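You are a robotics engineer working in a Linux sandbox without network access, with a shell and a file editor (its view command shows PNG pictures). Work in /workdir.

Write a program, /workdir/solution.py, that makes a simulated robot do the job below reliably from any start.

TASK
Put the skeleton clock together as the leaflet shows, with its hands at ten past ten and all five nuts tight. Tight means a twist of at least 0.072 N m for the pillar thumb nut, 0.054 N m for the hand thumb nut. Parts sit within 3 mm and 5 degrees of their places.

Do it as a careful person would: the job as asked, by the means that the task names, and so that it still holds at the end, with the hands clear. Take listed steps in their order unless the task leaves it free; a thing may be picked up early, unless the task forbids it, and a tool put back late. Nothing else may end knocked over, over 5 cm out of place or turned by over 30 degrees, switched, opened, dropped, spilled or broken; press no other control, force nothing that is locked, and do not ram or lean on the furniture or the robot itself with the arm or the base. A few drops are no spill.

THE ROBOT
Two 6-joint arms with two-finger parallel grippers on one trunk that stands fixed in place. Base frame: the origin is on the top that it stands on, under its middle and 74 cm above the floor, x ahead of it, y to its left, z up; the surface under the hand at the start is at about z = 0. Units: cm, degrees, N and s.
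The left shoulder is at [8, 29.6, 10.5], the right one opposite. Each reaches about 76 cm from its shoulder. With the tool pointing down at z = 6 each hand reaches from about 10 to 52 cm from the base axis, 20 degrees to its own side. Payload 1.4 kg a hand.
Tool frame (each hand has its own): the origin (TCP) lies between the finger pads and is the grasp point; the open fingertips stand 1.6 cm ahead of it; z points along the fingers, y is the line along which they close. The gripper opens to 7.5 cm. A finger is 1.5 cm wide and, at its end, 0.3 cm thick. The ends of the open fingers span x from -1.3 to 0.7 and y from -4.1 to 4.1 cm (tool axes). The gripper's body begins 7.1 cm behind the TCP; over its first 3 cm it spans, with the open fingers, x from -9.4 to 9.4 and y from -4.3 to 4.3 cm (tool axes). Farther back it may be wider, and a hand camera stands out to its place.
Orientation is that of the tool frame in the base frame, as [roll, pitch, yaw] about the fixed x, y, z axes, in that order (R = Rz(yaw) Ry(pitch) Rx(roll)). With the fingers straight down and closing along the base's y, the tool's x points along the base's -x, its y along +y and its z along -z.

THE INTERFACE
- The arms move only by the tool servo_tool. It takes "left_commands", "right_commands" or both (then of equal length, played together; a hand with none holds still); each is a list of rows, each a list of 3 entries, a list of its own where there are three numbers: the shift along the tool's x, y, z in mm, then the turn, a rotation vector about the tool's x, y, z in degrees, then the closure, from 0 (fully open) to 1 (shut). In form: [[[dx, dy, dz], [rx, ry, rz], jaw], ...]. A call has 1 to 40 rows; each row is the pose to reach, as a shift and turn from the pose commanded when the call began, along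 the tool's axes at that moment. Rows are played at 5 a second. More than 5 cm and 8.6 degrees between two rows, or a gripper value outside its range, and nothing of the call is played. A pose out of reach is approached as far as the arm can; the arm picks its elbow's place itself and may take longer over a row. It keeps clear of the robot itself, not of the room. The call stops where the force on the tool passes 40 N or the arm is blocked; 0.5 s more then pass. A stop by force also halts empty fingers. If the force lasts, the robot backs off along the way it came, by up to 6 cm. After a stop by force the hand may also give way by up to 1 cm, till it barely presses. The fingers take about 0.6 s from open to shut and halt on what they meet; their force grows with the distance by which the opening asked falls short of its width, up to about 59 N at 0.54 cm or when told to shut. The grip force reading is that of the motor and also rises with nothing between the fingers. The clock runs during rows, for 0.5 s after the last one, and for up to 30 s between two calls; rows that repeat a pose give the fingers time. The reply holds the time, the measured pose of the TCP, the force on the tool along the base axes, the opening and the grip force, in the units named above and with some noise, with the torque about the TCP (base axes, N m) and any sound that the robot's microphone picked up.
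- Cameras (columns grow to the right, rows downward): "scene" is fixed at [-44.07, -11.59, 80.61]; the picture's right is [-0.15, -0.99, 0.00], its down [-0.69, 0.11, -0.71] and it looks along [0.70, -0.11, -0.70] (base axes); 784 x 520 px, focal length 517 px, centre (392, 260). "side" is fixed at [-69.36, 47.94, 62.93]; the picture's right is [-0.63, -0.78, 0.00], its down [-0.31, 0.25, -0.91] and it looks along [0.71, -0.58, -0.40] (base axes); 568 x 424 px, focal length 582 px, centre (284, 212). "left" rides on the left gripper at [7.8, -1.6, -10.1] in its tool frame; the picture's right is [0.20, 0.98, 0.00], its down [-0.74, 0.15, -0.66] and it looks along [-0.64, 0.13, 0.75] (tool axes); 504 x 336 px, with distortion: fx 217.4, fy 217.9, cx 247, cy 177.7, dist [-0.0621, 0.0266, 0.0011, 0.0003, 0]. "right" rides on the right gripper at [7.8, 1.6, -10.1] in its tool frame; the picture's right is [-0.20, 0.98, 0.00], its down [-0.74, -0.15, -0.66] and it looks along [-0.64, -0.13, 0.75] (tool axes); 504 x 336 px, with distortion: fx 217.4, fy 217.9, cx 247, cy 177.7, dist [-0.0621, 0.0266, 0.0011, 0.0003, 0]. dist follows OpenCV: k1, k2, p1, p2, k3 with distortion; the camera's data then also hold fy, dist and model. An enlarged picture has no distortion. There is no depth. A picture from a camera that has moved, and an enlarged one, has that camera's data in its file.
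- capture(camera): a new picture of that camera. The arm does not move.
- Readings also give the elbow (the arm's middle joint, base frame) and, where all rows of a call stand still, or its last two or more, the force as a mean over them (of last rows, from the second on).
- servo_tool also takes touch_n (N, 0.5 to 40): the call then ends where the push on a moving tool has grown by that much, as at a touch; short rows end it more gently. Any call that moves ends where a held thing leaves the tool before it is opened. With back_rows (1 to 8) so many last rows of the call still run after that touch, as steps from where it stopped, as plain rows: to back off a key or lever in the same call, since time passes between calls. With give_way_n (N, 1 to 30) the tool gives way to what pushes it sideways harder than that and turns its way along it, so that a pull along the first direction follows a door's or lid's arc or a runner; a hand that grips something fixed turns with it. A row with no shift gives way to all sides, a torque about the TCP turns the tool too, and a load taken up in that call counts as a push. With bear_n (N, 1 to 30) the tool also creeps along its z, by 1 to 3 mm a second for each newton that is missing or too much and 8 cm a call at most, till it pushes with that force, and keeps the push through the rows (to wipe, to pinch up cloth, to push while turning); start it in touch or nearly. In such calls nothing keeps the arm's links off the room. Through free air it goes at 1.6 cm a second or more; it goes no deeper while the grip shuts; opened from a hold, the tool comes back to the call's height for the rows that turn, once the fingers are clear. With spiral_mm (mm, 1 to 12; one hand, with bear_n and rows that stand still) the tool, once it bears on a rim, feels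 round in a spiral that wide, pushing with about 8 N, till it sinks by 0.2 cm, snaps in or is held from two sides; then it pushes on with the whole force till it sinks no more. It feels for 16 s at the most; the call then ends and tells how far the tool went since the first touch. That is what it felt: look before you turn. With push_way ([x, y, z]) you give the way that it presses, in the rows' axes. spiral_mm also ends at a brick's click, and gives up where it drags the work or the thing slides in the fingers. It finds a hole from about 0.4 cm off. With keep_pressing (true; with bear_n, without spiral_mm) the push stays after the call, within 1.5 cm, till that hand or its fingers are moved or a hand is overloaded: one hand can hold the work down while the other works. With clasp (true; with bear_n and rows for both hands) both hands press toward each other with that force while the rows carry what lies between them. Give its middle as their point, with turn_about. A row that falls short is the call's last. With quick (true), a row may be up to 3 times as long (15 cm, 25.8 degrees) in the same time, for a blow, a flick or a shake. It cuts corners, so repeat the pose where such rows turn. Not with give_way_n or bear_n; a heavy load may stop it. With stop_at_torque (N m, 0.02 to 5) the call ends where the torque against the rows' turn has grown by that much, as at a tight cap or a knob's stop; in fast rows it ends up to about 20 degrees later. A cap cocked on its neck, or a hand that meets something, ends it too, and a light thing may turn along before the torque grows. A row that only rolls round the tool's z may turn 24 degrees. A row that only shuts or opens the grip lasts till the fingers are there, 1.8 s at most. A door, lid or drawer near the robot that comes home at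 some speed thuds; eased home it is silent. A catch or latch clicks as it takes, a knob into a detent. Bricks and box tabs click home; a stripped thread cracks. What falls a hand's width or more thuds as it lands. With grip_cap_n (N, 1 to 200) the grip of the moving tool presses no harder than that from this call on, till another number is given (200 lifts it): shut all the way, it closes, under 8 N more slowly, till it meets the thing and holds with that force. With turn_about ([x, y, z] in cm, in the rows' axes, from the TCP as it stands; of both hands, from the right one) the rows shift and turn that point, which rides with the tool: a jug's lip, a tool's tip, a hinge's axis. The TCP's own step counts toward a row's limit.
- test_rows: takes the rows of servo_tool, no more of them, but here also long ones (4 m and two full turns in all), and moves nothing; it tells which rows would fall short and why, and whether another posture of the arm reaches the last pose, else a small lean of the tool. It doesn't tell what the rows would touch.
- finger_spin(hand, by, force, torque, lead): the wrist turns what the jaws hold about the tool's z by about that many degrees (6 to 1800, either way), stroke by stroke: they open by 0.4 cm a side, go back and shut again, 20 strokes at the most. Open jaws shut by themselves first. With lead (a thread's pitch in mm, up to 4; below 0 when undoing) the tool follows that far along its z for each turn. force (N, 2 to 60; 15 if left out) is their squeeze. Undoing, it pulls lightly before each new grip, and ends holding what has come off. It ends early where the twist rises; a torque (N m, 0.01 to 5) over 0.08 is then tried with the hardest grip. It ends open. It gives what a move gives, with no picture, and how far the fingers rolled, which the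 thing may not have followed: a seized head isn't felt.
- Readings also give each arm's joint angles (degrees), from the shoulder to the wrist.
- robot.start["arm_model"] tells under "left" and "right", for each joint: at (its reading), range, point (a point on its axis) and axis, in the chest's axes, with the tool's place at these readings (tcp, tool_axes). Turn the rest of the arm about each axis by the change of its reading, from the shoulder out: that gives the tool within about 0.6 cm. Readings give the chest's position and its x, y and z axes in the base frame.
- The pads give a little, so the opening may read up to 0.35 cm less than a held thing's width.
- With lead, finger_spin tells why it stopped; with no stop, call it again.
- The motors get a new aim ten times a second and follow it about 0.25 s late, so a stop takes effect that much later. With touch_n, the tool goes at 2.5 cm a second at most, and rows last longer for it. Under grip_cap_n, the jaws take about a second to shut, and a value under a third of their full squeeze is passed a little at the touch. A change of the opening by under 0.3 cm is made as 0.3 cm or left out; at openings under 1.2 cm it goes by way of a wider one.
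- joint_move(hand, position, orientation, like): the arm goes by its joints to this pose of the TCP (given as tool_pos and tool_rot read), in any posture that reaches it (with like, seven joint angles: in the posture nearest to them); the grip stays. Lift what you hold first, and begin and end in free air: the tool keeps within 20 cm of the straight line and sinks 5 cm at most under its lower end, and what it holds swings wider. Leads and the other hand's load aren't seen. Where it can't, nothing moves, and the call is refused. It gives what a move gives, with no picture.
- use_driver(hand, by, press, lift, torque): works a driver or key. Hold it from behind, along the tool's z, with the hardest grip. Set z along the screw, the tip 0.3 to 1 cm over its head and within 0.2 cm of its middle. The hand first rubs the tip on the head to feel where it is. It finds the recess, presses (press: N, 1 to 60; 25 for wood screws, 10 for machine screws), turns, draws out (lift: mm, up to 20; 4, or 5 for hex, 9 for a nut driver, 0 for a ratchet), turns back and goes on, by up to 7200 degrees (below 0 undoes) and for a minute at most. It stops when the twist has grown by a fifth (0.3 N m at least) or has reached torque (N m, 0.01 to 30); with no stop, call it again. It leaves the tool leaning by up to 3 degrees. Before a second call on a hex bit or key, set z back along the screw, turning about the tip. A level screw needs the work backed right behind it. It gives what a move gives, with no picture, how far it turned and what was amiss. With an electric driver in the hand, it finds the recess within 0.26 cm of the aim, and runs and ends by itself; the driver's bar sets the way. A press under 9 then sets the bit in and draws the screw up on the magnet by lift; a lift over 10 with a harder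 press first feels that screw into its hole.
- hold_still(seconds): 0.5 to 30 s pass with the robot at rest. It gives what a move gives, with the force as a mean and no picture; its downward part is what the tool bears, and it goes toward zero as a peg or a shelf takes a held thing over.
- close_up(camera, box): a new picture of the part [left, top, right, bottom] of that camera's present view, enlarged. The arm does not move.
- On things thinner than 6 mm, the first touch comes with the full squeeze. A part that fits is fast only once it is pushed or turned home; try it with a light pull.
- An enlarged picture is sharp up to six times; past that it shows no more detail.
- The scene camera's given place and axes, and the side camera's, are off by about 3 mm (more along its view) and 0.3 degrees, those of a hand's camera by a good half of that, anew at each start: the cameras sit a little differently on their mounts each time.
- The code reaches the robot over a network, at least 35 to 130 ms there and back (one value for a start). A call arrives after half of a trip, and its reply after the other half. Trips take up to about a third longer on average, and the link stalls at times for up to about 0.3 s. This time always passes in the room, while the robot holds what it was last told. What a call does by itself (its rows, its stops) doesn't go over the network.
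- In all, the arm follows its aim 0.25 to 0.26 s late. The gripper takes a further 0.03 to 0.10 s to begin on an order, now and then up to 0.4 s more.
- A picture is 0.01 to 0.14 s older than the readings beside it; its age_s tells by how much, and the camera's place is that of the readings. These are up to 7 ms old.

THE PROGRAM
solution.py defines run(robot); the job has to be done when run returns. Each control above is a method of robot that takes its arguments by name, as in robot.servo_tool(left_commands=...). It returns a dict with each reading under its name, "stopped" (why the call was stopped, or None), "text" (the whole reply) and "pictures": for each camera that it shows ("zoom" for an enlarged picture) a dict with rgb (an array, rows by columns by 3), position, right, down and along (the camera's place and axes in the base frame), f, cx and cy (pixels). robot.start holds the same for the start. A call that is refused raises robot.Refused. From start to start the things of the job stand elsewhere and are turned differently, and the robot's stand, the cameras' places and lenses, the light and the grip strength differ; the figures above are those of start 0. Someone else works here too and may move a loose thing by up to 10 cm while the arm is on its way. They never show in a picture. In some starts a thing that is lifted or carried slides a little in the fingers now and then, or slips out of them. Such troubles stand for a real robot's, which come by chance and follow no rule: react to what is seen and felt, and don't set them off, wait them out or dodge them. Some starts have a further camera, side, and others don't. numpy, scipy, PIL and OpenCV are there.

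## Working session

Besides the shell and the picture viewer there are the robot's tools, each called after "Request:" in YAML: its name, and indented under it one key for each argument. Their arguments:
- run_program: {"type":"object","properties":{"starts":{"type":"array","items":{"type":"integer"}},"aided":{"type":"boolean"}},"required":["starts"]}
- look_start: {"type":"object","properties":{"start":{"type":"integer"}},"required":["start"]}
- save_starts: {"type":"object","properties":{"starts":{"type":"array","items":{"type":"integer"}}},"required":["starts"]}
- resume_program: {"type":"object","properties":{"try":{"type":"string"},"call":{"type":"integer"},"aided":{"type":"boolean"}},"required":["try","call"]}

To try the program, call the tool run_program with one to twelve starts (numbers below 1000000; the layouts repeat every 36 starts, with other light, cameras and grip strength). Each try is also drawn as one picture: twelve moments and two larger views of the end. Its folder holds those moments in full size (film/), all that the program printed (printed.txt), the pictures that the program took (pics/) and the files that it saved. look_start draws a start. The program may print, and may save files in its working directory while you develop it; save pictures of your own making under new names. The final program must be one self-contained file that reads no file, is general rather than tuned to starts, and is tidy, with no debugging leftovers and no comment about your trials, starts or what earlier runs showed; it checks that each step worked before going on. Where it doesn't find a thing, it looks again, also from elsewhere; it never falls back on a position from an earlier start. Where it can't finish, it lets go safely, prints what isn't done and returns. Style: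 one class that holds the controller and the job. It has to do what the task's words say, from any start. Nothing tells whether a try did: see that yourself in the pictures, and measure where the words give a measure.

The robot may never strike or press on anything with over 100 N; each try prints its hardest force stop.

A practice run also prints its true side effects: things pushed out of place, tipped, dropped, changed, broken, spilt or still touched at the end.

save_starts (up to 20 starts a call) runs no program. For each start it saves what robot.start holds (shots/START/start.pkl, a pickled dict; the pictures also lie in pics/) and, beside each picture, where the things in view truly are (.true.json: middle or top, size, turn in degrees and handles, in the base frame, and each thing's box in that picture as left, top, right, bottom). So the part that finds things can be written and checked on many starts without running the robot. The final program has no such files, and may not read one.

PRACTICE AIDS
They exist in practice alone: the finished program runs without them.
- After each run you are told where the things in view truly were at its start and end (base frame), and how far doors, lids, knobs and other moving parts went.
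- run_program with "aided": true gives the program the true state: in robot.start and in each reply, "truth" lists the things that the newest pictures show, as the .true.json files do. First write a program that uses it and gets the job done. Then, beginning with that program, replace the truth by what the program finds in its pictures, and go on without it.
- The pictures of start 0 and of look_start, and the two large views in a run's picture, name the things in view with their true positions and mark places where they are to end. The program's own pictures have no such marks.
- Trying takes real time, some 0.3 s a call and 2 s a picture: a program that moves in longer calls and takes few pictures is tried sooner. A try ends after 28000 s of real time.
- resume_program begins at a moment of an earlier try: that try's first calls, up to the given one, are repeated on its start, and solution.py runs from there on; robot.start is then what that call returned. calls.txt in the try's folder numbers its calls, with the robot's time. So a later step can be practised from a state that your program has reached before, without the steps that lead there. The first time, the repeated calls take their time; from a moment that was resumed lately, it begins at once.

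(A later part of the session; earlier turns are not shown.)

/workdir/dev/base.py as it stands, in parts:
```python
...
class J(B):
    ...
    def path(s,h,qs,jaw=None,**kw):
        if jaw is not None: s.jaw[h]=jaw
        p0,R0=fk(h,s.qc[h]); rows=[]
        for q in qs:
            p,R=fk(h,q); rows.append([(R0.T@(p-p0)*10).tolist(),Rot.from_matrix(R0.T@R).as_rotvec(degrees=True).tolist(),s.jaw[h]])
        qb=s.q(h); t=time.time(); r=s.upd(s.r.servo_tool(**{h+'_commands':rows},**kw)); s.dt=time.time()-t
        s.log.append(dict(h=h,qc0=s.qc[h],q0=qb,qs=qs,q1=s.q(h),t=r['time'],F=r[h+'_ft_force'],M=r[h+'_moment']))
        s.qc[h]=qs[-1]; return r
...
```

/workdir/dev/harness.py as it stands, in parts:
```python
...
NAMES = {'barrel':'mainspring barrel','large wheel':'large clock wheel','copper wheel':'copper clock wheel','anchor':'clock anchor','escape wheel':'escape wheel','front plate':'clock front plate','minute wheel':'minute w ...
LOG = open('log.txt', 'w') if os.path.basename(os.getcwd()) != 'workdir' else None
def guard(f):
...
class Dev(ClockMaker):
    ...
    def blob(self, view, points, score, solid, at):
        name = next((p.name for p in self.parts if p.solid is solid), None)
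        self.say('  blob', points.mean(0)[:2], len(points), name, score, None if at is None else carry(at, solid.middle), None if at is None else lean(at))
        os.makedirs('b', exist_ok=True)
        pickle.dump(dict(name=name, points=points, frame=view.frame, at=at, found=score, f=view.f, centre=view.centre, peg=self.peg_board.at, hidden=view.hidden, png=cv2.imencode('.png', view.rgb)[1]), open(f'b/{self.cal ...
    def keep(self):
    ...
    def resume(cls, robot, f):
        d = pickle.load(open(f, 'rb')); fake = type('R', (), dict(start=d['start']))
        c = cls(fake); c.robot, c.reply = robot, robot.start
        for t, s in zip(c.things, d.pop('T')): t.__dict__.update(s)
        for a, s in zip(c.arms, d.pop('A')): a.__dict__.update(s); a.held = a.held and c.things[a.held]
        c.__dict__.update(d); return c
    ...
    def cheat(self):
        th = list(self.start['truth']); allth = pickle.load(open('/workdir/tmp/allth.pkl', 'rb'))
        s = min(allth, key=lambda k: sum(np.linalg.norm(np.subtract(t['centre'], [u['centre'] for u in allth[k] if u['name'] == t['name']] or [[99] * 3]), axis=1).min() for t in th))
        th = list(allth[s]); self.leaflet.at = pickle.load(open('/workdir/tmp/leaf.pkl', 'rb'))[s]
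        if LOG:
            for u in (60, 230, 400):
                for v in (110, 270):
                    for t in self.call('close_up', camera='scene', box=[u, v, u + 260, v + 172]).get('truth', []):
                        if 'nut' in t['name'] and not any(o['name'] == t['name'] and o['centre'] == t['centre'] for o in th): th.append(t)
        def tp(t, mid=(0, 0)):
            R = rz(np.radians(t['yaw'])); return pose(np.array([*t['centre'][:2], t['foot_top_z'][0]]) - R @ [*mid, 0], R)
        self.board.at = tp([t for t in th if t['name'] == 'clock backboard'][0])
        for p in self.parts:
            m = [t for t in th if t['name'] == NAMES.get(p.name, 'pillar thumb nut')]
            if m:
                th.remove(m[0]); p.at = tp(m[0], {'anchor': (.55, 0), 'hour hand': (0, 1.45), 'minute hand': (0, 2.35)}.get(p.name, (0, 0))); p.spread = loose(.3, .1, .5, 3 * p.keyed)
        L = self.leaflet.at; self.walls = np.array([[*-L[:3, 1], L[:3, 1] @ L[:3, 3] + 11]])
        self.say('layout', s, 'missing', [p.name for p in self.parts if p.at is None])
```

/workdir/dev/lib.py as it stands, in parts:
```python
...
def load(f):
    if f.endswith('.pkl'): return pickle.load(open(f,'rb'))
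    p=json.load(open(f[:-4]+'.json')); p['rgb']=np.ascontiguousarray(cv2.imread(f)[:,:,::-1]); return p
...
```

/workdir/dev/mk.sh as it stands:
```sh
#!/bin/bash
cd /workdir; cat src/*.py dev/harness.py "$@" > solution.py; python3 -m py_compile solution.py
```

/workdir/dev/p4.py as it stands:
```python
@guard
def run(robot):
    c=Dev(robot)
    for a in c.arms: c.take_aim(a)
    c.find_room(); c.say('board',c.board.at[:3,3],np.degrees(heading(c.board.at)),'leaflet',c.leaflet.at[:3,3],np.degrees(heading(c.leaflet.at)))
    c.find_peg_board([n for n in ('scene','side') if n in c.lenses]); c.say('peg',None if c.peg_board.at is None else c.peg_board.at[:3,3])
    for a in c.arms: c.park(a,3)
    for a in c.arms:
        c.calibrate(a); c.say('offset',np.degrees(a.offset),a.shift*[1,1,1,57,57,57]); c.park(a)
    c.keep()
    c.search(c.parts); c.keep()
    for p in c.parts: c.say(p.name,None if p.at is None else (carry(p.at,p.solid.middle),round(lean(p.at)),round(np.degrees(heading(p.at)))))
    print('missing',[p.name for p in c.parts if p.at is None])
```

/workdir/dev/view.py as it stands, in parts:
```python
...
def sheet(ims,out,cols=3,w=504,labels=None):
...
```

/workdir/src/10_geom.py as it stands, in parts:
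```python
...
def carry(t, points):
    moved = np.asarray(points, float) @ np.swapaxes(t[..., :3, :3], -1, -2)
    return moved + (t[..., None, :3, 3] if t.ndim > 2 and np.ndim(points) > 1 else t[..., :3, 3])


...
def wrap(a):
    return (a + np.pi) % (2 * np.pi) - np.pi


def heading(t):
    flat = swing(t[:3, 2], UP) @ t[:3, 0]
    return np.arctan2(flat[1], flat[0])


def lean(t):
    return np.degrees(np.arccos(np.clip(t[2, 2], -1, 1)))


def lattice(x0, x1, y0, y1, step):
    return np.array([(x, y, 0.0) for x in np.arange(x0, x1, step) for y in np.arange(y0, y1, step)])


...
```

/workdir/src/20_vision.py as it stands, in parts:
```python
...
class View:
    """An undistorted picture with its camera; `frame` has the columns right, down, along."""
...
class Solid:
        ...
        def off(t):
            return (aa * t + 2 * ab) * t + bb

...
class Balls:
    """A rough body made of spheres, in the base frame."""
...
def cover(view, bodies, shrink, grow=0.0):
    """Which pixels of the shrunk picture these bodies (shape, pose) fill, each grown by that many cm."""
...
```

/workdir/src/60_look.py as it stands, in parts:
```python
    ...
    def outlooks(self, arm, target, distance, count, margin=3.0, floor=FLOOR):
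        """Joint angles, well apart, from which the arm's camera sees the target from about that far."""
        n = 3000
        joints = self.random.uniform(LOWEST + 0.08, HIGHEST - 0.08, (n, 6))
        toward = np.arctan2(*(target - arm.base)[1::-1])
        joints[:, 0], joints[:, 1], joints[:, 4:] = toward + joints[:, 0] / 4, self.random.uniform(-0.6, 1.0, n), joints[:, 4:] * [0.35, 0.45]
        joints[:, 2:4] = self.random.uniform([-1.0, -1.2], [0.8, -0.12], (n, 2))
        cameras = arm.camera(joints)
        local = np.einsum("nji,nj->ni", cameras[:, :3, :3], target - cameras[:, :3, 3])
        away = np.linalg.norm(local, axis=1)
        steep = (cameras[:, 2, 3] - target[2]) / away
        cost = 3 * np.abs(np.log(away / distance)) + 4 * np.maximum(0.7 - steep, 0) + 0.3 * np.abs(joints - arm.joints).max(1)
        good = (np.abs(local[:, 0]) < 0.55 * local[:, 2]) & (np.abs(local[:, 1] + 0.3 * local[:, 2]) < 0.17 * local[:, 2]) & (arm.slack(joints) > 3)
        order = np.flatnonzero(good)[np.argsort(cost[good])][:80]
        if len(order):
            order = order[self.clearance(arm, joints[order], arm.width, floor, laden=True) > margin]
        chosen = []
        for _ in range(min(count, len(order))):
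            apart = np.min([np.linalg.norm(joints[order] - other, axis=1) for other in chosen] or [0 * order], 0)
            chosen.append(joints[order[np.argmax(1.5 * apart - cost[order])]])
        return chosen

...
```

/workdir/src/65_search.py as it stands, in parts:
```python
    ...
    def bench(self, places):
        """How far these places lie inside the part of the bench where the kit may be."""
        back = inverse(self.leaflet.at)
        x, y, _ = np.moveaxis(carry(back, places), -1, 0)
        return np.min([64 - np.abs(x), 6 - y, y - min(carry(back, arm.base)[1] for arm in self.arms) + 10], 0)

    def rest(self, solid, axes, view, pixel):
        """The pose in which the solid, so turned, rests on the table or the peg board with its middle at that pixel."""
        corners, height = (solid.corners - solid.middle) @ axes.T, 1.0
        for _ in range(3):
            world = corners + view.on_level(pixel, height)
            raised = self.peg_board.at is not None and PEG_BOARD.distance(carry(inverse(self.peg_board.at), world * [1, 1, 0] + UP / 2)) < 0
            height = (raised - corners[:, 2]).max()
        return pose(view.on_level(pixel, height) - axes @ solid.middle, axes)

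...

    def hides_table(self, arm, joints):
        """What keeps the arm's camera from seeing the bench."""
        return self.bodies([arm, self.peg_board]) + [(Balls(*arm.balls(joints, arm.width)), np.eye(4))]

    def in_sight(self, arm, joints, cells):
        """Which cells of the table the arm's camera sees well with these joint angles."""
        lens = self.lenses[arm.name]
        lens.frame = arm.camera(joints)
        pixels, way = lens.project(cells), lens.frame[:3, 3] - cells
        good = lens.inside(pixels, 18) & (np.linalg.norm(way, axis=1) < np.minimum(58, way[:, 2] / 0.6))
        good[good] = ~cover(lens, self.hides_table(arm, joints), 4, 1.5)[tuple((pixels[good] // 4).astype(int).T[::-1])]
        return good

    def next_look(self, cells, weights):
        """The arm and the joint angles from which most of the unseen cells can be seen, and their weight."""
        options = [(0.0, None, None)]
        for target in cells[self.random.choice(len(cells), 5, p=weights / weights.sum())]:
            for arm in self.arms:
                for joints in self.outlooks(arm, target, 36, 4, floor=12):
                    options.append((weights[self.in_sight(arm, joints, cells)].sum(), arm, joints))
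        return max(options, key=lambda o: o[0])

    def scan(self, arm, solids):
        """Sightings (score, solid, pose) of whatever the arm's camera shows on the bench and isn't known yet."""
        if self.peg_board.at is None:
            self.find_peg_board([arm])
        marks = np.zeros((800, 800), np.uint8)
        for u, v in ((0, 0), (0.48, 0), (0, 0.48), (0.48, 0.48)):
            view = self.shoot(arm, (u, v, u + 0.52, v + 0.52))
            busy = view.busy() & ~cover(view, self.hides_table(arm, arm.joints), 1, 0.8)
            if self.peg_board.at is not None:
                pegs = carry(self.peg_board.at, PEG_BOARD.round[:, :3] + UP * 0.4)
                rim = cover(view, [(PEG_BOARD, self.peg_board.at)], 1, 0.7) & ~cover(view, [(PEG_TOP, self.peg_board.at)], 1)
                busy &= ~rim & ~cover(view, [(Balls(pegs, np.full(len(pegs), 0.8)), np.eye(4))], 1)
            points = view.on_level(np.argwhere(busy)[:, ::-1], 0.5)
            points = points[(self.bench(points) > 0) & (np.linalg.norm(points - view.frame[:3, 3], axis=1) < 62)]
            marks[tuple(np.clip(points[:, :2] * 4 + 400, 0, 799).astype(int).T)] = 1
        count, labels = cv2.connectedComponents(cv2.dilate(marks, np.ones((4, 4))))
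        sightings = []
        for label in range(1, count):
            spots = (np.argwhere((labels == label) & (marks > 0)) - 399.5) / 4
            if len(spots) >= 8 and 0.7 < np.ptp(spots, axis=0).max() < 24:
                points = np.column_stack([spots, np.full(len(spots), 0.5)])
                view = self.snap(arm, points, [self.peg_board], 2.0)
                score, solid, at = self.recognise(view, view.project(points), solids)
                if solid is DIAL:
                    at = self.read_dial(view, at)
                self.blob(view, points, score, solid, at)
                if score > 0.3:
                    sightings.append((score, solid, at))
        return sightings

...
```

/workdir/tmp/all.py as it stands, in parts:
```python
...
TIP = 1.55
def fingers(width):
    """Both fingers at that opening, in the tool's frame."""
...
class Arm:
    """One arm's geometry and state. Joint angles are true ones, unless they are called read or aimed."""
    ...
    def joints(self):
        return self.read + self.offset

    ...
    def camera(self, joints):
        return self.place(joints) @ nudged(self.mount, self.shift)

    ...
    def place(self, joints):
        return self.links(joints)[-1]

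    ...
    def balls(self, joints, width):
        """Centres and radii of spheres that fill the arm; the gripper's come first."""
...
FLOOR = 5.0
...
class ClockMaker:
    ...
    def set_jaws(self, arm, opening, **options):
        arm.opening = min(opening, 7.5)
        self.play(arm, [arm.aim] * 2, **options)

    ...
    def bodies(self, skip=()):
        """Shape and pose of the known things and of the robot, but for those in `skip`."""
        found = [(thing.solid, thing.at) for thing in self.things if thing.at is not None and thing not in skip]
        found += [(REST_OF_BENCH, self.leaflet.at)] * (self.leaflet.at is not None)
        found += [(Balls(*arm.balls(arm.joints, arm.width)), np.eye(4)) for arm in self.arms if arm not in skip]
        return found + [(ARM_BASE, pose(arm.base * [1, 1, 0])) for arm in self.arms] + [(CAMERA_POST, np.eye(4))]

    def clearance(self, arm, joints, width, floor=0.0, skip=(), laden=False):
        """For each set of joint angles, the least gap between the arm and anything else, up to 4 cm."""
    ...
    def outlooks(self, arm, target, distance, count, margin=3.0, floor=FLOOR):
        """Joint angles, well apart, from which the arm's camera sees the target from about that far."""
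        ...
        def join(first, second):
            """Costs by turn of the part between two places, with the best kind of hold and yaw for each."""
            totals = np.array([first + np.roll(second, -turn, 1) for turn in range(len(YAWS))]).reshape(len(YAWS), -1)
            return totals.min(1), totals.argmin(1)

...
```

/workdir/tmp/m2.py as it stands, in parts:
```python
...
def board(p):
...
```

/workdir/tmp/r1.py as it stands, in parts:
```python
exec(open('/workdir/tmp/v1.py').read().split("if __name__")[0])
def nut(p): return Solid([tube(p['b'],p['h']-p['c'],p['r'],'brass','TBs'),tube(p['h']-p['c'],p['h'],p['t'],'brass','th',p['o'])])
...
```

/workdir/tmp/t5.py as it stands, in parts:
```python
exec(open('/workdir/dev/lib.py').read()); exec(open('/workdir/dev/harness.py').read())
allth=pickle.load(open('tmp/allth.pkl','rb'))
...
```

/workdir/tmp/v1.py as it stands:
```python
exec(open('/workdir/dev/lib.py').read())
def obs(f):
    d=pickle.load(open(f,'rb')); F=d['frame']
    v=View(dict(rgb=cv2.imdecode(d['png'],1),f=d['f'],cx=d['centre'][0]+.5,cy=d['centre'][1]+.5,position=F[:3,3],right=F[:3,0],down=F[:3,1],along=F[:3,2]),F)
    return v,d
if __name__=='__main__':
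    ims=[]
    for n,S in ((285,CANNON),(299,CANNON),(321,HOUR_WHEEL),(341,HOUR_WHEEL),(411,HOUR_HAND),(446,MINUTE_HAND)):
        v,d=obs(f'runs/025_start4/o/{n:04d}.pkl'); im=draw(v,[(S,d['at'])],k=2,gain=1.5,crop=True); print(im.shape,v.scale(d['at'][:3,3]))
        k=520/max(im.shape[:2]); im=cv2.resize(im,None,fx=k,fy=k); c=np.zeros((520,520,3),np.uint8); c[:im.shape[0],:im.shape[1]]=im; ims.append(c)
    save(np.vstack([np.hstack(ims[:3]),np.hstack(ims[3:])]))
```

```bash
cd /workdir && for s in 0 1 2 3; do echo == $s; grep -v None runs/031_start$s/log.txt | cut -c1-170; done
```

```text
== 0
[6 t8 c1]   see backboard 0.04 [-4.49  0.19 -0.04  0.06 -0.01 82.84]
[7 t8 c2]   see backboard 0.72 [  1.12   0.17  -0.28  -0.46   0.29 -85.84]
[9 t8 c2]   see leaflet 0.87 [-1.47  0.11 -0.28  0.17  0.47 -0.35]
[9 t8 c3] board [ 34.85 -25.78   0.  ] -41.28 leaflet [57.03 -5.69  0.  ] -45.35
[11 t8 c3]   see peg board 0.53 [0.86 1.17 0.01 0.13 0.01 0.11]
[12 t8 c3]   see peg board 0.87 [ 5.63 -7.06  0.03  0.07  0.09 14.96]
[12 t8 c3] peg [17.65 -7.06  0.  ]
[18 t20 c4]   see board 0.65 [ 1.13 -0.85  0.9  -1.32 -1.25  1.2 ]
[21 t25 c4]   see board 0.68 [ 0.38  0.27  0.38 -0.27 -0.06  0.14]
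[23 t28 c4]   see board 0.66 [-0.11  0.1   0.03  0.08  0.03 -0.21]
[25 t32 c5]   see board 0.6 [ 0.28  0.06 -0.13  0.14 -0.02  0.61]
[25 t32 c5] offset [ 0.14  0.48  0.43  1.16 -1.21 -1.54] [-0.04 -0.06 -0.    0.01  0.07  0.01]
[30 t41 c5]   see board 0.73 [ 1.5   0.2   0.28  0.54 -0.84 -1.62]
[33 t44 c5]   see board 0.77 [ 0.    0.24 -0.14  0.49  0.09  0.29]
[35 t50 c5]   see board 0.77 [-0.11 -0.14 -0.07  0.44  0.24  0.01]
[37 t54 c5]   see board 0.76 [ 0.02 -0.03 -0.01  0.2   0.03 -0.38]
[37 t54 c5] offset [ 0.38 -0.05  0.17  0.72 -1.06  2.05] [ 0.17 -0.14 -0.37  0.06 -0.06  0.02]
[38 t58 c6] KEEP 38
[38 t58 c6] KEEP 38
== 1
[6 t7 c1]   see backboard 0.07 [ -3.31  -1.77   0.02   0.13   0.11 -86.53]
[7 t7 c2]   see backboard 0.22 [-3.89  1.68  0.03  0.04 -0.14 88.82]
[8 t7 c2]   see backboard 0.72 [  0.4    1.33   0.09   0.1   -0.15 166.32]
[10 t7 c3]   see leaflet 0.95 [-1.23 -0.64 -0.1   0.07  0.43 -0.13]
[10 t7 c3] board [30.41 21.33  0.  ] -87.82 leaflet [63.13 22.69  0.  ] -90.13
[12 t7 c3]   see peg board 0.87 [-0.55 -0.63  0.08  0.04 -0.22  2.39]
[12 t7 c3] peg [29.47 47.39  0.  ]
[18 t22 c4]   see board 0.76 [ 0.05 -0.78  0.21 -0.61  0.22 -0.41]
[21 t25 c4]   see board 0.73 [ 0.19 -0.19  0.04  0.26  0.25 -0.08]
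[23 t30 c4]   see board 0.77 [ 0.27  0.17  0.04 -0.23 -0.15 -0.04]
[25 t32 c4]   see board 0.78 [ 0.   -0.06 -0.02 -0.25 -0.03  0.41]
[25 t32 c4] offset [-0.23  0.02  0.17 -0.54  0.67  1.25] [ 0.23  0.18 -0.17 -0.05 -0.01 -0.03]
[30 t42 c5]   see board 0.61 [-0.3  -1.02 -0.2  -0.79  1.06  0.32]
[33 t45 c5]   see board 0.66 [ 0.06  0.16  0.05  0.09  0.58 -0.4 ]
[35 t50 c5]   see board 0.68 [ 0.07 -0.02  0.07  0.08 -0.06  0.15]
[37 t53 c5]   see board 0.7 [ 0.03 -0.09 -0.03  0.12  0.3  -0.04]
[37 t53 c5] offset [ 0.83  0.23  0.07 -1.67 -0.83 -0.09] [ 0.07 -0.14  0.1   0.1   0.14  0.01]
[38 t57 c5] KEEP 38
[38 t57 c6] KEEP 38
== 2
[6 t7 c1]   see backboard 0.09 [ -3.97  -1.09   0.01  -0.12  -0.09 -99.54]
[7 t7 c2]   see backboard 0.05 [-1.67 -1.72  0.01 -0.1  -0.03 81.71]
[8 t7 c2]   see backboard 0.77 [  2.52  -0.61   0.09  -0.16  -0.33 -82.59]
[10 t7 c3]   see leaflet 0.13 [-3.55  7.17 -0.03 -0.07  0.03  4.9 ]
[11 t7 c3]   see leaflet 0.31 [ 2.33  1.75  0.03  0.01 -0.03 -7.23]
[12 t7 c3]   see leaflet 0.17 [ 2.25  3.71  0.   -0.22 -0.06  5.95]
[13 t7 c4]   see leaflet 0.11 [ 6.12 -2.01  0.04 -0.01  0.05 -8.53]
[15 t7 c4]   see leaflet 0.95 [-1.68  2.91 -0.22  0.08 -0.15 -1.28]
[15 t7 c4] board [20.58 -8.71  0.  ] 6.98 leaflet [62.55 -9.08  0.  ] -91.28
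[17 t7 c5]   see peg board 0.84 [-0.21 -0.82 -0.04 -0.   -0.05  0.28]
[17 t7 c5] peg [33.75 17.21  0.  ]
[23 t26 c5]   see board 0.69 [-0.56 -0.96  0.61 -1.82 -0.67  0.35]
[26 t29 c5]   see board 0.7 [-0.04 -0.15  0.32 -0.39  0.07  0.64]
[28 t33 c6]   see board 0.71 [ 0.15  0.21  0.08  0.18 -0.02 -0.38]
[30 t37 c6]   see board 0.7 [-0.03  0.07 -0.06  0.01  0.13  0.33]
[30 t37 c6] offset [ 0.75  0.7   0.11  1.4  -0.14 -1.02] [ 0.18  0.22 -0.07 -0.12  0.11 -0.03]
[35 t49 c6]   see board 0.57 [-0.48  0.71  0.48  2.3  -0.03  1.82]
[38 t53 c7]   see board 0.71 [ 0.09  0.18  0.31 -0.08 -0.28 -0.17]
[40 t57 c7]   see board 0.66 [0.1  0.19 0.05 0.21 0.17 0.17]
[42 t61 c7]   see board 0.63 [-0.01 -0.07  0.    0.04  0.05 -0.29]
[42 t61 c7] offset [ 0.44  0.13  0.42  0.24 -2.08 -2.44] [-0.3  -0.01  0.2   0.06 -0.02 -0.01]
[43 t66 c7] KEEP 43
[43 t66 c7] KEEP 43
== 3
[6 t7 c1]   see backboard 0.03 [-5.13  1.81 -0.01 -0.02 -0.1  -0.54]
[7 t7 c2]   see backboard 0.09 [-8.22  1.95 -0.02  0.01 -0.04 59.71]
[8 t7 c2]   see backboard 0.05 [-1.83 -1.98 -0.   -0.02  0.04 -0.36]
[9 t7 c3]   see backboard 0.1 [-3.06 -1.65 -0.02  0.01  0.13 14.8 ]
[11 t7 c4]   see backboard 0.74 [ -0.6   -2.2   -0.    -0.23  -0.18 -84.57]
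[13 t7 c4]   see leaflet 0.56 [ 2.35  0.04 -0.16  0.31 -1.98  0.05]
[14 t7 c5]   see leaflet 0.22 [-4.39  1.53 -0.02 -0.15  0.04  7.68]
[15 t7 c5]   see leaflet 0.03 [ 1.57  3.98 -0.01 -0.07  0.06 10.02]
[16 t7 c5]   see leaflet 0.48 [-0.66 -0.9  -0.02 -0.34 -0.04  6.89]
[18 t7 c5]   see leaflet 0.98 [-2.16  3.74 -0.01 -0.36 -0.17 -0.3 ]
[18 t7 c6] board [25.4  -8.19  0.  ] 4.99 leaflet [63.23 -8.44  0.  ] -90.3
[20 t7 c6]   see peg board 0.74 [ 0.9  -1.23 -0.19  0.26  0.57 -0.09]
[20 t7 c6] peg [32.77 16.9   0.  ]
[26 t28 c6]   see board 0.69 [ 0.91 -2.02  0.92 -2.57 -5.47 -2.89]
[29 t34 c7]   see board 0.74 [ 0.33 -0.54  0.92 -0.69 -0.37  0.39]
[31 t37 c7]   see board 0.76 [ 0.31  0.11 -0.07 -0.09  0.28  0.1 ]
[33 t40 c7]   see board 0.75 [-0.06 -0.29  0.05 -0.45  0.03 -0.08]
[33 t40 c8] offset [ 1.33  0.2   1.53  3.01 -1.52  2.84] [ 0.04  0.23  0.08 -0.07 -0.06  0.01]
[38 t52 c8]   see board 0.61 [ 1.47  1.04  0.32  1.09 -2.83 -0.96]
[41 t56 c8]   see board 0.74 [ 0.29  0.41  0.55  0.28 -0.21 -0.39]
[43 t62 c8]   see board 0.73 [ 0.39  0.23  0.5   0.79 -0.21 -0.11]
[45 t66 c8]   see board 0.71 [ 0.13  0.08  0.04  0.37  0.23 -0.31]
[45 t66 c8] offset [-0.69  0.24  1.18  2.04  0.71  1.38] [ 0.13 -0.06 -0.13  0.1  -0.1  -0.01]
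[46 t71 c8] KEEP 46
[46 t71 c9] KEEP 46
```

```bash
cd /workdir && cat > dev/off.py <<'E'
exec(open('/workdir/tmp/v1.py').read().split("if __name__")[0])
_h=open('/workdir/dev/harness.py').read().replace("LOG = open('log.txt', 'w') if os.path.basename(os.getcwd()) != 'workdir' else None","LOG=None"); exec(_h)
def state(f):
    d=pickle.load(open(f,'rb')); return Dev.resume(type('R',(),dict(start=d['start'])),f)
allth=pickle.load(open('/workdir/tmp/allth.pkl','rb'))
E
cat > tmp/t1.py <<'E'
exec(open('/workdir/dev/off.py').read())
c=state('runs/031_start0/state_38.pkl')
cells = lattice(-40, 90, -90, 90, 3)
cells = cells[(c.bench(cells) > 0) & (cells @ c.walls[0, :3] + c.walls[0, 3] > 0)]
print(len(cells))
arm=c.arms[0]
js=c.outlooks(arm,np.array([30,10,0.]),36,4,floor=12); print(len(js))
ims=[]
for j in js:
    print(c.in_sight(arm,j,cells).sum()); lens=c.lenses[arm.name]
    ims.append(np.dstack([cover(lens,c.hides_table(arm,j),1,g)*255 for g in (0,0.8,1.5)]).astype(np.uint8))
sheet(ims,'tmp/a.png',2)
E
python3 tmp/t1.py
```

```text
967
0Traceback (most recent call last):
  File "/workdir/tmp/t1.py", line 12, in <module>
    sheet(ims,'tmp/a.png',2)
    ~~~~~^^^^^^^^^^^^^^^^^^^
  File "/workdir/dev/view.py", line 11, in sheet
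    cv2.imwrite(out,np.vstack([np.hstack(T[i:i+cols]) for i in range(0,len(T),cols)])[:,:,::-1])
                    ~~~~~~~~~^^^^^^^^^^^^^^^^^^^^^^^^^^^^^^^^^^^^^^^^^^^^^^^^^^^^^^^^
    return _nx.concatenate(arrs, 0, dtype=dtype, casting=casting)
           ~~~~~~~~~~~~~~~^^^^^^^^^^^^^^^^^^^^^^^^^^^^^^^^^^^^^^^
ValueError: need at least one array to concatenate
```

```bash
cd /workdir && python3 - <<'E'
s=open('src/60_look.py').read()
s=s.replace("""        order = np.flatnonzero(good)[""","""        good &= arm.place(joints)[:, 2, 3] > floor + margin + TIP
        order = np.flatnonzero(good)[""")
open('src/60_look.py','w').write(s)
s=open('src/65_search.py').read()
s=s.replace("self.outlooks(arm, target, 36, 4, floor=12)","self.outlooks(arm, target, 42, 4, floor=9)")
open('src/65_search.py','w').write(s)
E
sed -i 's/36,4,floor=12/42,4,floor=9/' tmp/t1.py; python3 tmp/t1.py
```

```text
967
0Traceback (most recent call last):
  File "/workdir/tmp/t1.py", line 12, in <module>
    sheet(ims,'tmp/a.png',2)
    ~~~~~^^^^^^^^^^^^^^^^^^^
  File "/workdir/dev/view.py", line 11, in sheet
    cv2.imwrite(out,np.vstack([np.hstack(T[i:i+cols]) for i in range(0,len(T),cols)])[:,:,::-1])
                    ~~~~~~~~~^^^^^^^^^^^^^^^^^^^^^^^^^^^^^^^^^^^^^^^^^^^^^^^^^^^^^^^^
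    return _nx.concatenate(arrs, 0, dtype=dtype, casting=casting)
           ~~~~~~~~~~~~~~~^^^^^^^^^^^^^^^^^^^^^^^^^^^^^^^^^^^^^^^
ValueError: need at least one array to concatenate
```

```bash
cd /workdir && cat > tmp/t2.py <<'E'
exec(open('/workdir/dev/off.py').read())
c=state('runs/031_start0/state_38.pkl')
arm=c.arms[0]; print(c.walls, arm.base, c.leaflet.at)
for tgt in ([30,10,0.],[20,20,0],[10,0,0],[30,30,0]):
  for d in (27,36,42): print(tgt,d,len(c.outlooks(arm,np.array(tgt,float),d,4,floor=9)),len(c.outlooks(arm,np.array(tgt,float),d,4,floor=9,margin=-50)))
js=np.array(c.outlooks(arm,np.array([30,10,0.]),42,8,floor=9,margin=-50)); print(np.degrees(js)); print(c.clearance(arm,js,3,9)); print(arm.camera(js)[:,:3,3], arm.place(js)[:,:3,3])
E
python3 tmp/t2.py
```

```text
[[-0.71 -0.7   0.   47.08]
 [-0.7   0.71  0.   96.12]] [ 6.   30.   10.53] [[ 0.7   0.71  0.   57.03]
 [-0.71  0.7   0.   -5.69]
 [ 0.    0.    1.    0.  ]
 [ 0.    0.    0.    1.  ]]
[30, 10, 0.0] 27 0 4
[30, 10, 0.0] 36 0 4
[30, 10, 0.0] 42 0 4
[20, 20, 0] 27 0 4
[20, 20, 0] 36 0 4
[20, 20, 0] 42 0 4
[10, 0, 0] 27 0 4
[10, 0, 0] 36 0 4
[10, 0, 0] 42 0 4
[30, 30, 0] 27 0 4
[30, 30, 0] 36 0 4
[30, 30, 0] 42 0 4
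[[-24.55 -19.44  11.63  -7.59   7.06 -27.5 ]
 [-21.19 -31.5   35.02 -37.33 -27.13  44.31]
 [-57.07  -9.46  14.26 -10.65  20.83  40.58]
 [-53.39 -27.35  31.48 -34.85  -7.67   7.85]
 [-49.07   4.96   1.65  -9.36 -10.03   1.87]
 [-55.05 -20.17  20.14  -7.04   9.55 -33.66]
 [-20.21 -13.91  18.35 -13.77 -19.61 -10.15]
 [-38.56 -15.57  11.98 -10.12  18.89  -7.62]]
[2.01 1.53 2.24 1.72 2.29 1.99 2.16 2.12]
[[16.43 30.6  28.8 ]
 [12.81 15.07 26.03]
 [ 9.69 13.03 23.07]
 [ 9.62 18.29 20.71]
 [15.46 14.35 25.95]
 [15.87 26.91 27.15]
 [15.58 24.68 24.76]
 [15.47 25.14 27.44]] [[25.14 25.72 20.86]
 [22.77 12.43 18.5 ]
 [20.51 13.55 16.33]
 [17.54  9.74 15.52]
 [20.78  8.33 16.04]
 [19.77 19.32 17.66]
 [23.14 18.52 16.53]
 [25.48 22.05 20.16]]
```

```bash
cd /workdir && python3 - <<'E'
s=open('src/60_look.py').read()
s=s.replace("self.clearance(arm, joints[order], arm.width, floor, laden=True) > margin","self.clearance(arm, joints[order], arm.width, FLOOR, laden=True) > margin")
open('src/60_look.py','w').write(s)
E
python3 tmp/t1.py
```

```text
967
4
75
73
72
93
```

View /workdir/tmp/a.png

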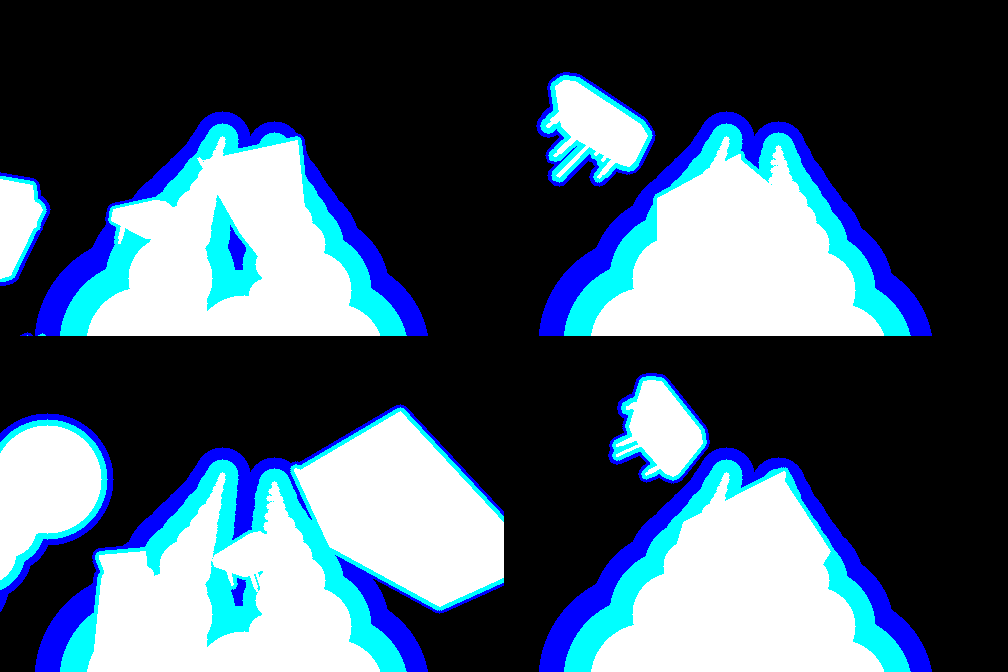

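```bash
cd /workdir && cat > tmp/t3.py <<'E'
exec(open('/workdir/dev/off.py').read())
c=state('runs/031_start0/state_38.pkl')
ims=[]
for n in ('left','right'):
    d=pickle.load(open('shots/2/start.pkl','rb')); p=d['pictures'][n]; arm=Arm(n,d)
    K=np.array([[p['f'],0,p['cx']],[0,p['fy'],p['cy']],[0,0,1]]); im=cv2.undistort(p['rgb'],K,np.array(p['dist']))
    v=View({**p,'rgb':im}); m=cover(v,[(fingers(arm.width),arm.tool)],1,0.25)
    cen,r=arm.balls(arm.joints,arm.width); m2=cover(v,[(Balls(cen[-14:],r[-14:]),np.eye(4))],1,0)
    im=im.copy(); im[cv2.Canny(m.astype(np.uint8)*255,1,2)>0]=(255,0,255); im[cv2.Canny(m2.astype(np.uint8)*255,1,2)>0]=(255,255,0); ims.append(im)
sheet(ims,'tmp/a.png',2,600)
E
python3 tmp/t3.py; ls runs/031_start0/pics | head -50 | tr '\n' ' '
```

```text
000_left.json 000_left.png 000_right.json 000_right.png 000_scene.json 000_scene.png 000_side.json 000_side.png 006_zoom.json 006_zoom.png 007_zoom.json 007_zoom.png 008_zoom.json 008_zoom.png 009_zoom.json 009_zoom.png 010_zoom.json 010_zoom.png 011_zoom.json 011_zoom.png 012_zoom.json 012_zoom.png 013_zoom.json 013_zoom.png 020_zoom.json 020_zoom.png 021_zoom.json 021_zoom.png 023_zoom.json 023_zoom.png 024_zoom.json 024_zoom.png 027_zoom.json 027_zoom.png 029_zoom.json 029_zoom.png 034_zoom.json 034_zoom.png 035_zoom.json 035_zoom.png 038_zoom.json 038_zoom.png 039_zoom.json 039_zoom.png 042_zoom.json 042_zoom.png 044_zoom.json 044_zoom.png 
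```

View /workdir/tmp/a.png

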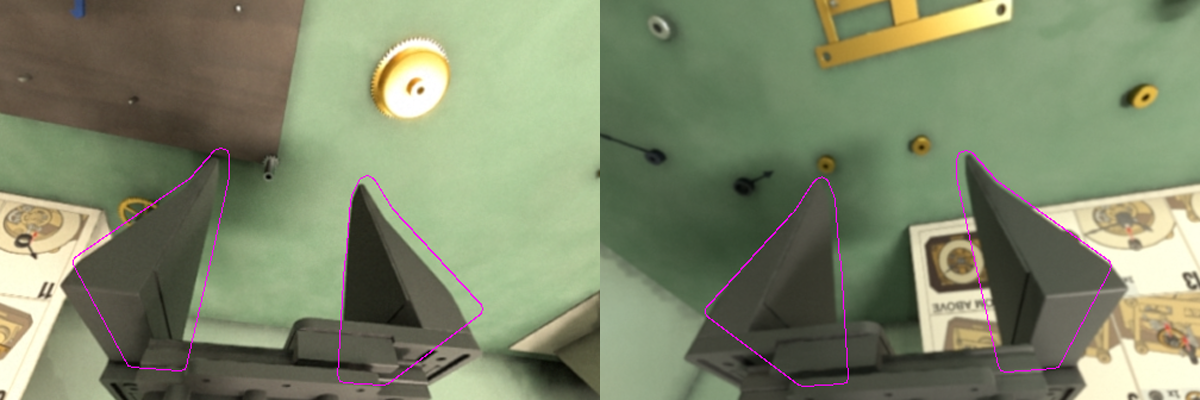

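```bash
cd /workdir && python3 - <<'E'
s=open('src/65_search.py').read()
a=s.index("    def hides_table"); b=s.index("    def in_sight")
s=s[:a]+'''    def masked(self, view, arm, joints, shrink, grow):
        """The pixels of the arm's camera that show the robot or known things rather than the bench."""
        own = [(Balls(*arm.balls(joints, arm.width)), np.eye(4))]
        return cover(view, self.bodies([arm, self.peg_board]), shrink, grow) | cover(view, own, shrink, 0.15)

'''+s[b:]
s=s.replace("~cover(lens, self.hides_table(arm, joints), 4, 1.5)[","~self.masked(lens, arm, joints, 4, 1.5)[")
s=s.replace("~cover(view, self.hides_table(arm, arm.joints), 1, 0.8)","~self.masked(view, arm, arm.joints, 1, 0.8)")
s=s.replace("        for _ in range(3):\n            weights","        for arm in self.arms:\n            self.set_jaws(arm, 0.5)\n        for _ in range(3):\n            weights")
open('src/65_search.py','w').write(s)
E
cat > tmp/t1.py <<'E'
exec(open('/workdir/dev/off.py').read())
for st,n in ((0,38),(1,38),(2,43),(3,46)):
  c=state(f'runs/031_start{st}/state_{n}.pkl')
  for a in c.arms: a.width=.5
  cells = lattice(-40, 90, -90, 90, 3)
  cells = cells[(c.bench(cells) > 0) & (cells @ c.walls[0, :3] + c.walls[0, 3] > 0)]
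  w=np.ones(len(cells)); t=time.time(); out=[]
  for i in range(20):
    g,arm,j=c.next_look(cells,w)
    if arm is None: break
    w=w*np.where(c.in_sight(arm,j,cells),1e-3,1); out.append(int(g))
  print(len(cells),out,w.sum(),time.time()-t)
  print('unseen',[(t['name'],t['centre'][:2]) for t in allth[st] if w[np.linalg.norm(cells[:,:2]-t['centre'][:2],axis=1).argmin()]>.5])
E
python3 tmp/t1.py
```

```text
967 [130, 134, 55, 62, 64, 85, 44, 62, 19, 33, 38, 19, 8, 5, 6, 3, 3, 4, 3, 3] 187.24322217707908 6.741151809692383
unseen [('clock backboard', [35.7, -25.7])]
1032 [152, 152, 95, 74, 82, 91, 62, 27, 48, 20, 15, 9, 17, 12, 6, 3, 10, 6, 3, 3] 145.30024320109703 5.803520917892456
unseen [('clock backboard', [30.6, 20.7])]
1048 [161, 162, 107, 97, 54, 57, 47, 28, 17, 13, 31, 7, 15, 7, 6, 5, 4, 12, 4, 5] 209.26228218006503 6.4703333377838135
unseen [('clock backboard', [19.9, -8.7])]
1067 [151, 169, 76, 59, 41, 81, 47, 41, 54, 45, 18, 21, 14, 19, 11, 7, 3, 6, 4, 2] 198.30133817803903 6.52571702003479
unseen [('clock backboard', [25.5, -8.1])]
```

```bash
cd /workdir && dev/mk.sh dev/p4.py && cat > dev/cmp.py <<'E'
exec(open('/workdir/dev/off.py').read())
import re
for d in sorted(glob.glob(f'/workdir/runs/{sys.argv[1]}_*'),key=lambda d:int(d.split('start')[-1])):
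    st=int(d.split('start')[-1]); fs=sorted(glob.glob(d+'/state_*.pkl'),key=lambda f:int(f.split('_')[-1][:-4]))
    if len(fs)<2: print(st,'no state'); continue
    c=state(fs[1]); th=allth[st%36]; b=[t for t in th if t['name']=='clock backboard'][0]; off=c.board.at[:2,3]-b['centre'][:2]
    log=open(d+'/log.txt').read(); out=[]
    for p in c.parts:
        m=[t for t in th if t['name']==NAMES.get(p.name,'pillar thumb nut')]
        if p.at is None: out.append(p.name+' MISSING'); continue
        mid=carry(p.at,p.solid.middle)
        if not m: continue
        t=min(m,key=lambda t:np.linalg.norm(mid[:2]-off-t['centre'][:2])); e=np.linalg.norm(mid[:2]-off-t['centre'][:2])
        dy=np.degrees(wrap(heading(p.at)-np.radians(t['yaw'])))*p.keyed
        if (e>2 or abs(lean(p.at)-t['tilt'])>6 or abs(dy)>7 or abs(mid[2]-t['centre'][2])>.7): out.append(f"{p.name} e{e:.1f} dz{mid[2]-t['centre'][2]:.1f} tilt {lean(p.at):.0f}/{t['tilt']} dyaw {dy:.0f} @{mid[:2].round()}")
    print(st,'looks',log.count('] look '),re.findall(r't(\d+) c(\d+)\] KEEP',log)[1],'; '.join(out))
E
```

```text
(no output)
```

Request:
run_program:
  starts: [0,3,5]

```text
start 0: the program ran to its end; ended at 65 s after 46 calls; force stops 0; side effects: none; picture: runs/032_start0/film.png
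truly, at the start (base frame, cm): clock backboard middle [35.7, -25.7, 6.3], turned -41.0 degrees; mainspring barrel middle [25.8, -7.1, 2.4], turned -145.0 degrees; large clock wheel middle [-0.1, -15.2, 1.8], turned 16.0 degrees; copper clock wheel middle [-7.3, -8.5, 1.9], turned -47.0 degrees; escape wheel middle [24.2, -40.3, 2.2], turned -174.0 degrees; clock anchor middle [40.8, -12.2, 2.2], turned -20.0 degrees; clock front plate middle [46.1, -41.5, 1.2], turned -49.0 degrees; cannon pinion middle [18.2, 0.6, 2.4], turned -7.0 degrees; minute wheel middle [22.4, 8.0, 0.7], turned 151.0 degrees; hour wheel middle [36.6, -3.7, 1.1], turned 110.0 degrees; clock dial middle [38.2, -58.6, 1.3], turned -166.0 degrees; hour hand middle [68.3, -47.9, 0.4], turned -175.0 degrees; minute hand middle [74.3, -27.3, 0.4], turned -1.0 degrees; pillar thumb nut middle [53.7, -35.0, 0.5], turned 143.0 degrees; pillar thumb nut middle [53.5, -27.2, 0.5], turned 26.0 degrees; pillar thumb nut middle [61.0, -41.2, 0.5], turned 29.0 degrees
truly, at the end (base frame, cm): clock backboard middle [35.7, -25.7, 6.3], turned -41.0 degrees; mainspring barrel middle [25.8, -7.1, 2.4], turned -145.0 degrees; large clock wheel middle [-0.1, -15.2, 1.8], turned 16.0 degrees; copper clock wheel middle [-7.3, -8.5, 1.9], turned -47.0 degrees; escape wheel middle [24.2, -40.3, 2.2], turned -174.0 degrees; clock anchor middle [40.8, -12.2, 2.2], turned -20.0 degrees; clock front plate middle [46.1, -41.5, 1.2], turned -49.0 degrees; cannon pinion middle [18.2, 0.6, 2.4], turned -7.0 degrees; minute wheel middle [22.4, 8.0, 0.7], turned 151.0 degrees; hour wheel middle [36.6, -3.7, 1.1], turned 110.0 degrees; clock dial middle [38.2, -58.6, 1.3], turned -166.0 degrees; hour hand middle [68.3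, -47.9, 0.4], turned -175.0 degrees; minute hand middle [74.3, -27.3, 0.4], turned -1.0 degrees; pillar thumb nut middle [64.8, -34.1, 0.5], turned 38.0 degrees; hand thumb nut middle [53.1, -50.7, 0.5], turned -15.0 degrees; wheel peg board middle [18.6, -6.9, 1.0], turned -45.0 degrees
FAILED PicklingError("Can't pickle <class '<run_path>.Solid'>: import of module '<run_path>' failed") ['search:1270', 'scan:1242', 'blob:1572']

start 3: the program ran to its end; ended at 78 s after 54 calls; force stops 0; side effects: none; picture: runs/032_start3/film.png
truly, at the start (base frame, cm): clock backboard middle [25.5, -8.1, 6.3], turned 5.0 degrees; mainspring barrel middle [43.1, 29.3, 2.2], turned 163.0 degrees; large clock wheel middle [26.6, 10.1, 2.8], turned -64.0 degrees; copper clock wheel middle [46.8, 19.3, 1.9], turned -85.0 degrees; escape wheel middle [7.8, 15.3, 2.2], turned -150.0 degrees; clock anchor middle [18.0, 33.2, 2.2], turned -9.0 degrees; clock front plate middle [29.4, -30.1, 1.2], turned -76.0 degrees; cannon pinion middle [38.2, -11.2, 1.4], turned 73.0 degrees; minute wheel middle [13.9, 21.3, 0.7], turned 140.0 degrees; hour wheel middle [13.3, 7.6, 1.1], turned -15.0 degrees; clock dial middle [18.9, -48.0, 1.3], turned -40.0 degrees; hour hand middle [50.3, -47.2, 0.4], turned -31.0 degrees; minute hand middle [39.3, -53.8, 0.4], turned -10.0 degrees; pillar thumb nut middle [48.9, -17.1, 0.5], turned 130.0 degrees; pillar thumb nut middle [47.5, -10.4, 0.5], turned -172.0 degrees; pillar thumb nut middle [45.0, -21.2, 0.5], turned -151.0 degrees
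truly, at the end (base frame, cm): clock backboard middle [25.5, -8.1, 6.3], turned 5.0 degrees; mainspring barrel middle [43.1, 29.3, 2.2], turned 163.0 degrees; large clock wheel middle [26.6, 10.1, 2.8], turned -64.0 degrees; copper clock wheel middle [46.8, 19.3, 1.9], turned -85.0 degrees; escape wheel middle [7.8, 15.3, 2.2], turned -150.0 degrees; clock anchor middle [18.0, 33.2, 2.2], turned -9.0 degrees; clock front plate middle [29.4, -30.1, 1.2], turned -76.0 degrees; cannon pinion middle [38.2, -11.2, 1.4], turned 73.0 degrees; minute wheel middle [13.9, 21.3, 0.7], turned 140.0 degrees; hour wheel middle [13.3, 7.6, 1.1], turned -15.0 degrees; clock dial middle [18.9, -48.0, 1.3], turned -40.0 degrees; hour hand middle [50.3, -47.2, 0.4], turned -31.0 degrees; minute hand middle [39.3, -53.8, 0.4], turned -10.0 degrees; pillar thumb nut middle [48.9, -17.1, 0.5], turned 130.0 degrees; pillar thumb nut middle [47.5, -10.4, 0.5], turned -172.0 degrees; pillar thumb nut middle [45.0, -21.2, 0.5], turned -151.0 degrees
FAILED PicklingError("Can't pickle <class '<run_path>.Solid'>: import of module '<run_path>' failed") ['search:1270', 'scan:1242', 'blob:1572']

start 5: the program ran to its end; ended at 66 s after 44 calls; force stops 0; side effects: none; picture: runs/032_start5/film.png
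truly, at the start (base frame, cm): clock backboard middle [29.8, -8.2, 6.3], turned -88.0 degrees; mainspring barrel middle [15.4, -15.2, 1.4], turned 112.0 degrees; large clock wheel middle [41.2, 9.1, 2.8], turned 121.0 degrees; copper clock wheel middle [48.8, 7.2, 2.9], turned -20.0 degrees; escape wheel middle [53.5, 27.4, 1.1], turned -96.0 degrees; clock anchor middle [39.1, 33.1, 2.2], turned -115.0 degrees; clock front plate middle [28.4, -28.3, 1.2], turned -94.0 degrees; cannon pinion middle [43.3, -4.0, 1.4], turned -108.0 degrees; minute wheel middle [49.3, 14.9, 1.7], turned -54.0 degrees; hour wheel middle [15.0, 13.9, 1.1], turned 170.0 degrees; clock dial middle [18.7, -44.5, 1.3], turned 14.0 degrees; hour hand middle [32.2, -50.4, 0.4], turned -101.0 degrees; minute hand middle [40.3, -36.9, 0.4], turned -58.0 degrees; pillar thumb nut middle [42.7, -17.5, 0.5], turned -19.0 degrees; pillar thumb nut middle [48.5, -25.4, 0.5], turned -107.0 degrees; pillar thumb nut middle [44.0, -25.3, 0.5], turned -135.0 degrees
truly, at the end (base frame, cm): clock backboard middle [29.8, -8.2, 6.3], turned -88.0 degrees; mainspring barrel middle [15.4, -15.2, 1.4], turned 112.0 degrees; large clock wheel middle [41.2, 9.1, 2.8], turned 121.0 degrees; copper clock wheel middle [48.8, 7.2, 2.9], turned -20.0 degrees; escape wheel middle [53.5, 27.4, 1.1], turned -96.0 degrees; clock anchor middle [39.1, 33.1, 2.2], turned -115.0 degrees; clock front plate middle [28.4, -28.3, 1.2], turned -94.0 degrees; cannon pinion middle [43.3, -4.0, 1.4], turned -108.0 degrees; minute wheel middle [49.3, 14.9, 1.7], turned -54.0 degrees; hour wheel middle [15.0, 13.9, 1.1], turned 170.0 degrees; clock dial middle [18.7, -44.5, 1.3], turned 14.0 degrees; hour hand middle [32.2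, -50.4, 0.4], turned -101.0 degrees; minute hand middle [40.3, -36.9, 0.4], turned -58.0 degrees; pillar thumb nut middle [42.7, -17.5, 0.5], turned -19.0 degrees; pillar thumb nut middle [48.5, -25.4, 0.5], turned -107.0 degrees; pillar thumb nut middle [44.0, -25.3, 0.5], turned -135.0 degrees
FAILED PicklingError("Can't pickle <class '<run_path>.Solid'>: import of module '<run_path>' failed") ['search:1270', 'scan:1242', 'blob:1572']
```

```bash
cd /workdir && python3 - <<'E'
s=open('dev/harness.py').read()
s=s.replace("hidden=view.hidden,","hidden=[((b.centres, b.radii) if isinstance(b, Balls) else [b.tubes, b.blocks], at) for b, at in view.hidden],")
open('dev/harness.py','w').write(s)
E
dev/mk.sh dev/p4.py
```

```text
(no output)
```

Request:
resume_program:
  try: "032_start0"
  call: 0

```text
refused: call: 1 to 46 in that try
```

Request:
run_program:
  starts: [0]

```text
start 0: the program ran to its end; ended at 324 s after 205 calls; force stops 0; side effects: none; picture: runs/033_start0/film.png
truly, at the start (base frame, cm): clock backboard middle [35.7, -25.7, 6.3], turned -41.0 degrees; mainspring barrel middle [25.8, -7.1, 2.4], turned -145.0 degrees; large clock wheel middle [-0.1, -15.2, 1.8], turned 16.0 degrees; copper clock wheel middle [-7.3, -8.5, 1.9], turned -47.0 degrees; escape wheel middle [24.2, -40.3, 2.2], turned -174.0 degrees; clock anchor middle [40.8, -12.2, 2.2], turned -20.0 degrees; clock front plate middle [46.1, -41.5, 1.2], turned -49.0 degrees; cannon pinion middle [18.2, 0.6, 2.4], turned -7.0 degrees; minute wheel middle [22.4, 8.0, 0.7], turned 151.0 degrees; hour wheel middle [36.6, -3.7, 1.1], turned 110.0 degrees; clock dial middle [38.2, -58.6, 1.3], turned -166.0 degrees; hour hand middle [68.3, -47.9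, 0.4], turned -175.0 degrees; minute hand middle [74.3, -27.3, 0.4], turned -1.0 degrees; pillar thumb nut middle [53.7, -35.0, 0.5], turned 143.0 degrees; pillar thumb nut middle [53.5, -27.2, 0.5], turned 26.0 degrees; pillar thumb nut middle [61.0, -41.2, 0.5], turned 29.0 degrees
truly, at the end (base frame, cm): clock backboard middle [35.7, -25.7, 6.3], turned -41.0 degrees; mainspring barrel middle [25.8, -7.1, 2.4], turned -145.0 degrees; large clock wheel middle [-0.1, -15.2, 1.8], turned 16.0 degrees; copper clock wheel middle [-7.3, -8.5, 1.9], turned -47.0 degrees; escape wheel middle [24.2, -40.3, 2.2], turned -174.0 degrees; clock anchor middle [40.8, -12.2, 2.2], turned -20.0 degrees; clock front plate middle [46.1, -41.5, 1.2], turned -49.0 degrees; cannon pinion middle [18.2, 0.6, 2.4], turned -7.0 degrees; minute wheel middle [22.4, 8.0, 0.7], turned 151.0 degrees; hour wheel middle [36.6, -3.7, 1.1], turned 110.0 degrees; clock dial middle [38.2, -58.6, 1.3], turned -166.0 degrees; hour hand middle [68.3, -47.9, 0.4], turned -175.0 degrees; minute hand middle [74.3, -27.3, 0.4], turned -1.0 degrees; pillar thumb nut middle [53.7, -35.0, 0.5], turned 143.0 degrees; pillar thumb nut middle [53.5, -27.2, 0.5], turned 26.0 degrees; pillar thumb nut middle [61.0, -41.2, 0.5], turned 29.0 degrees
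missing []
done
```

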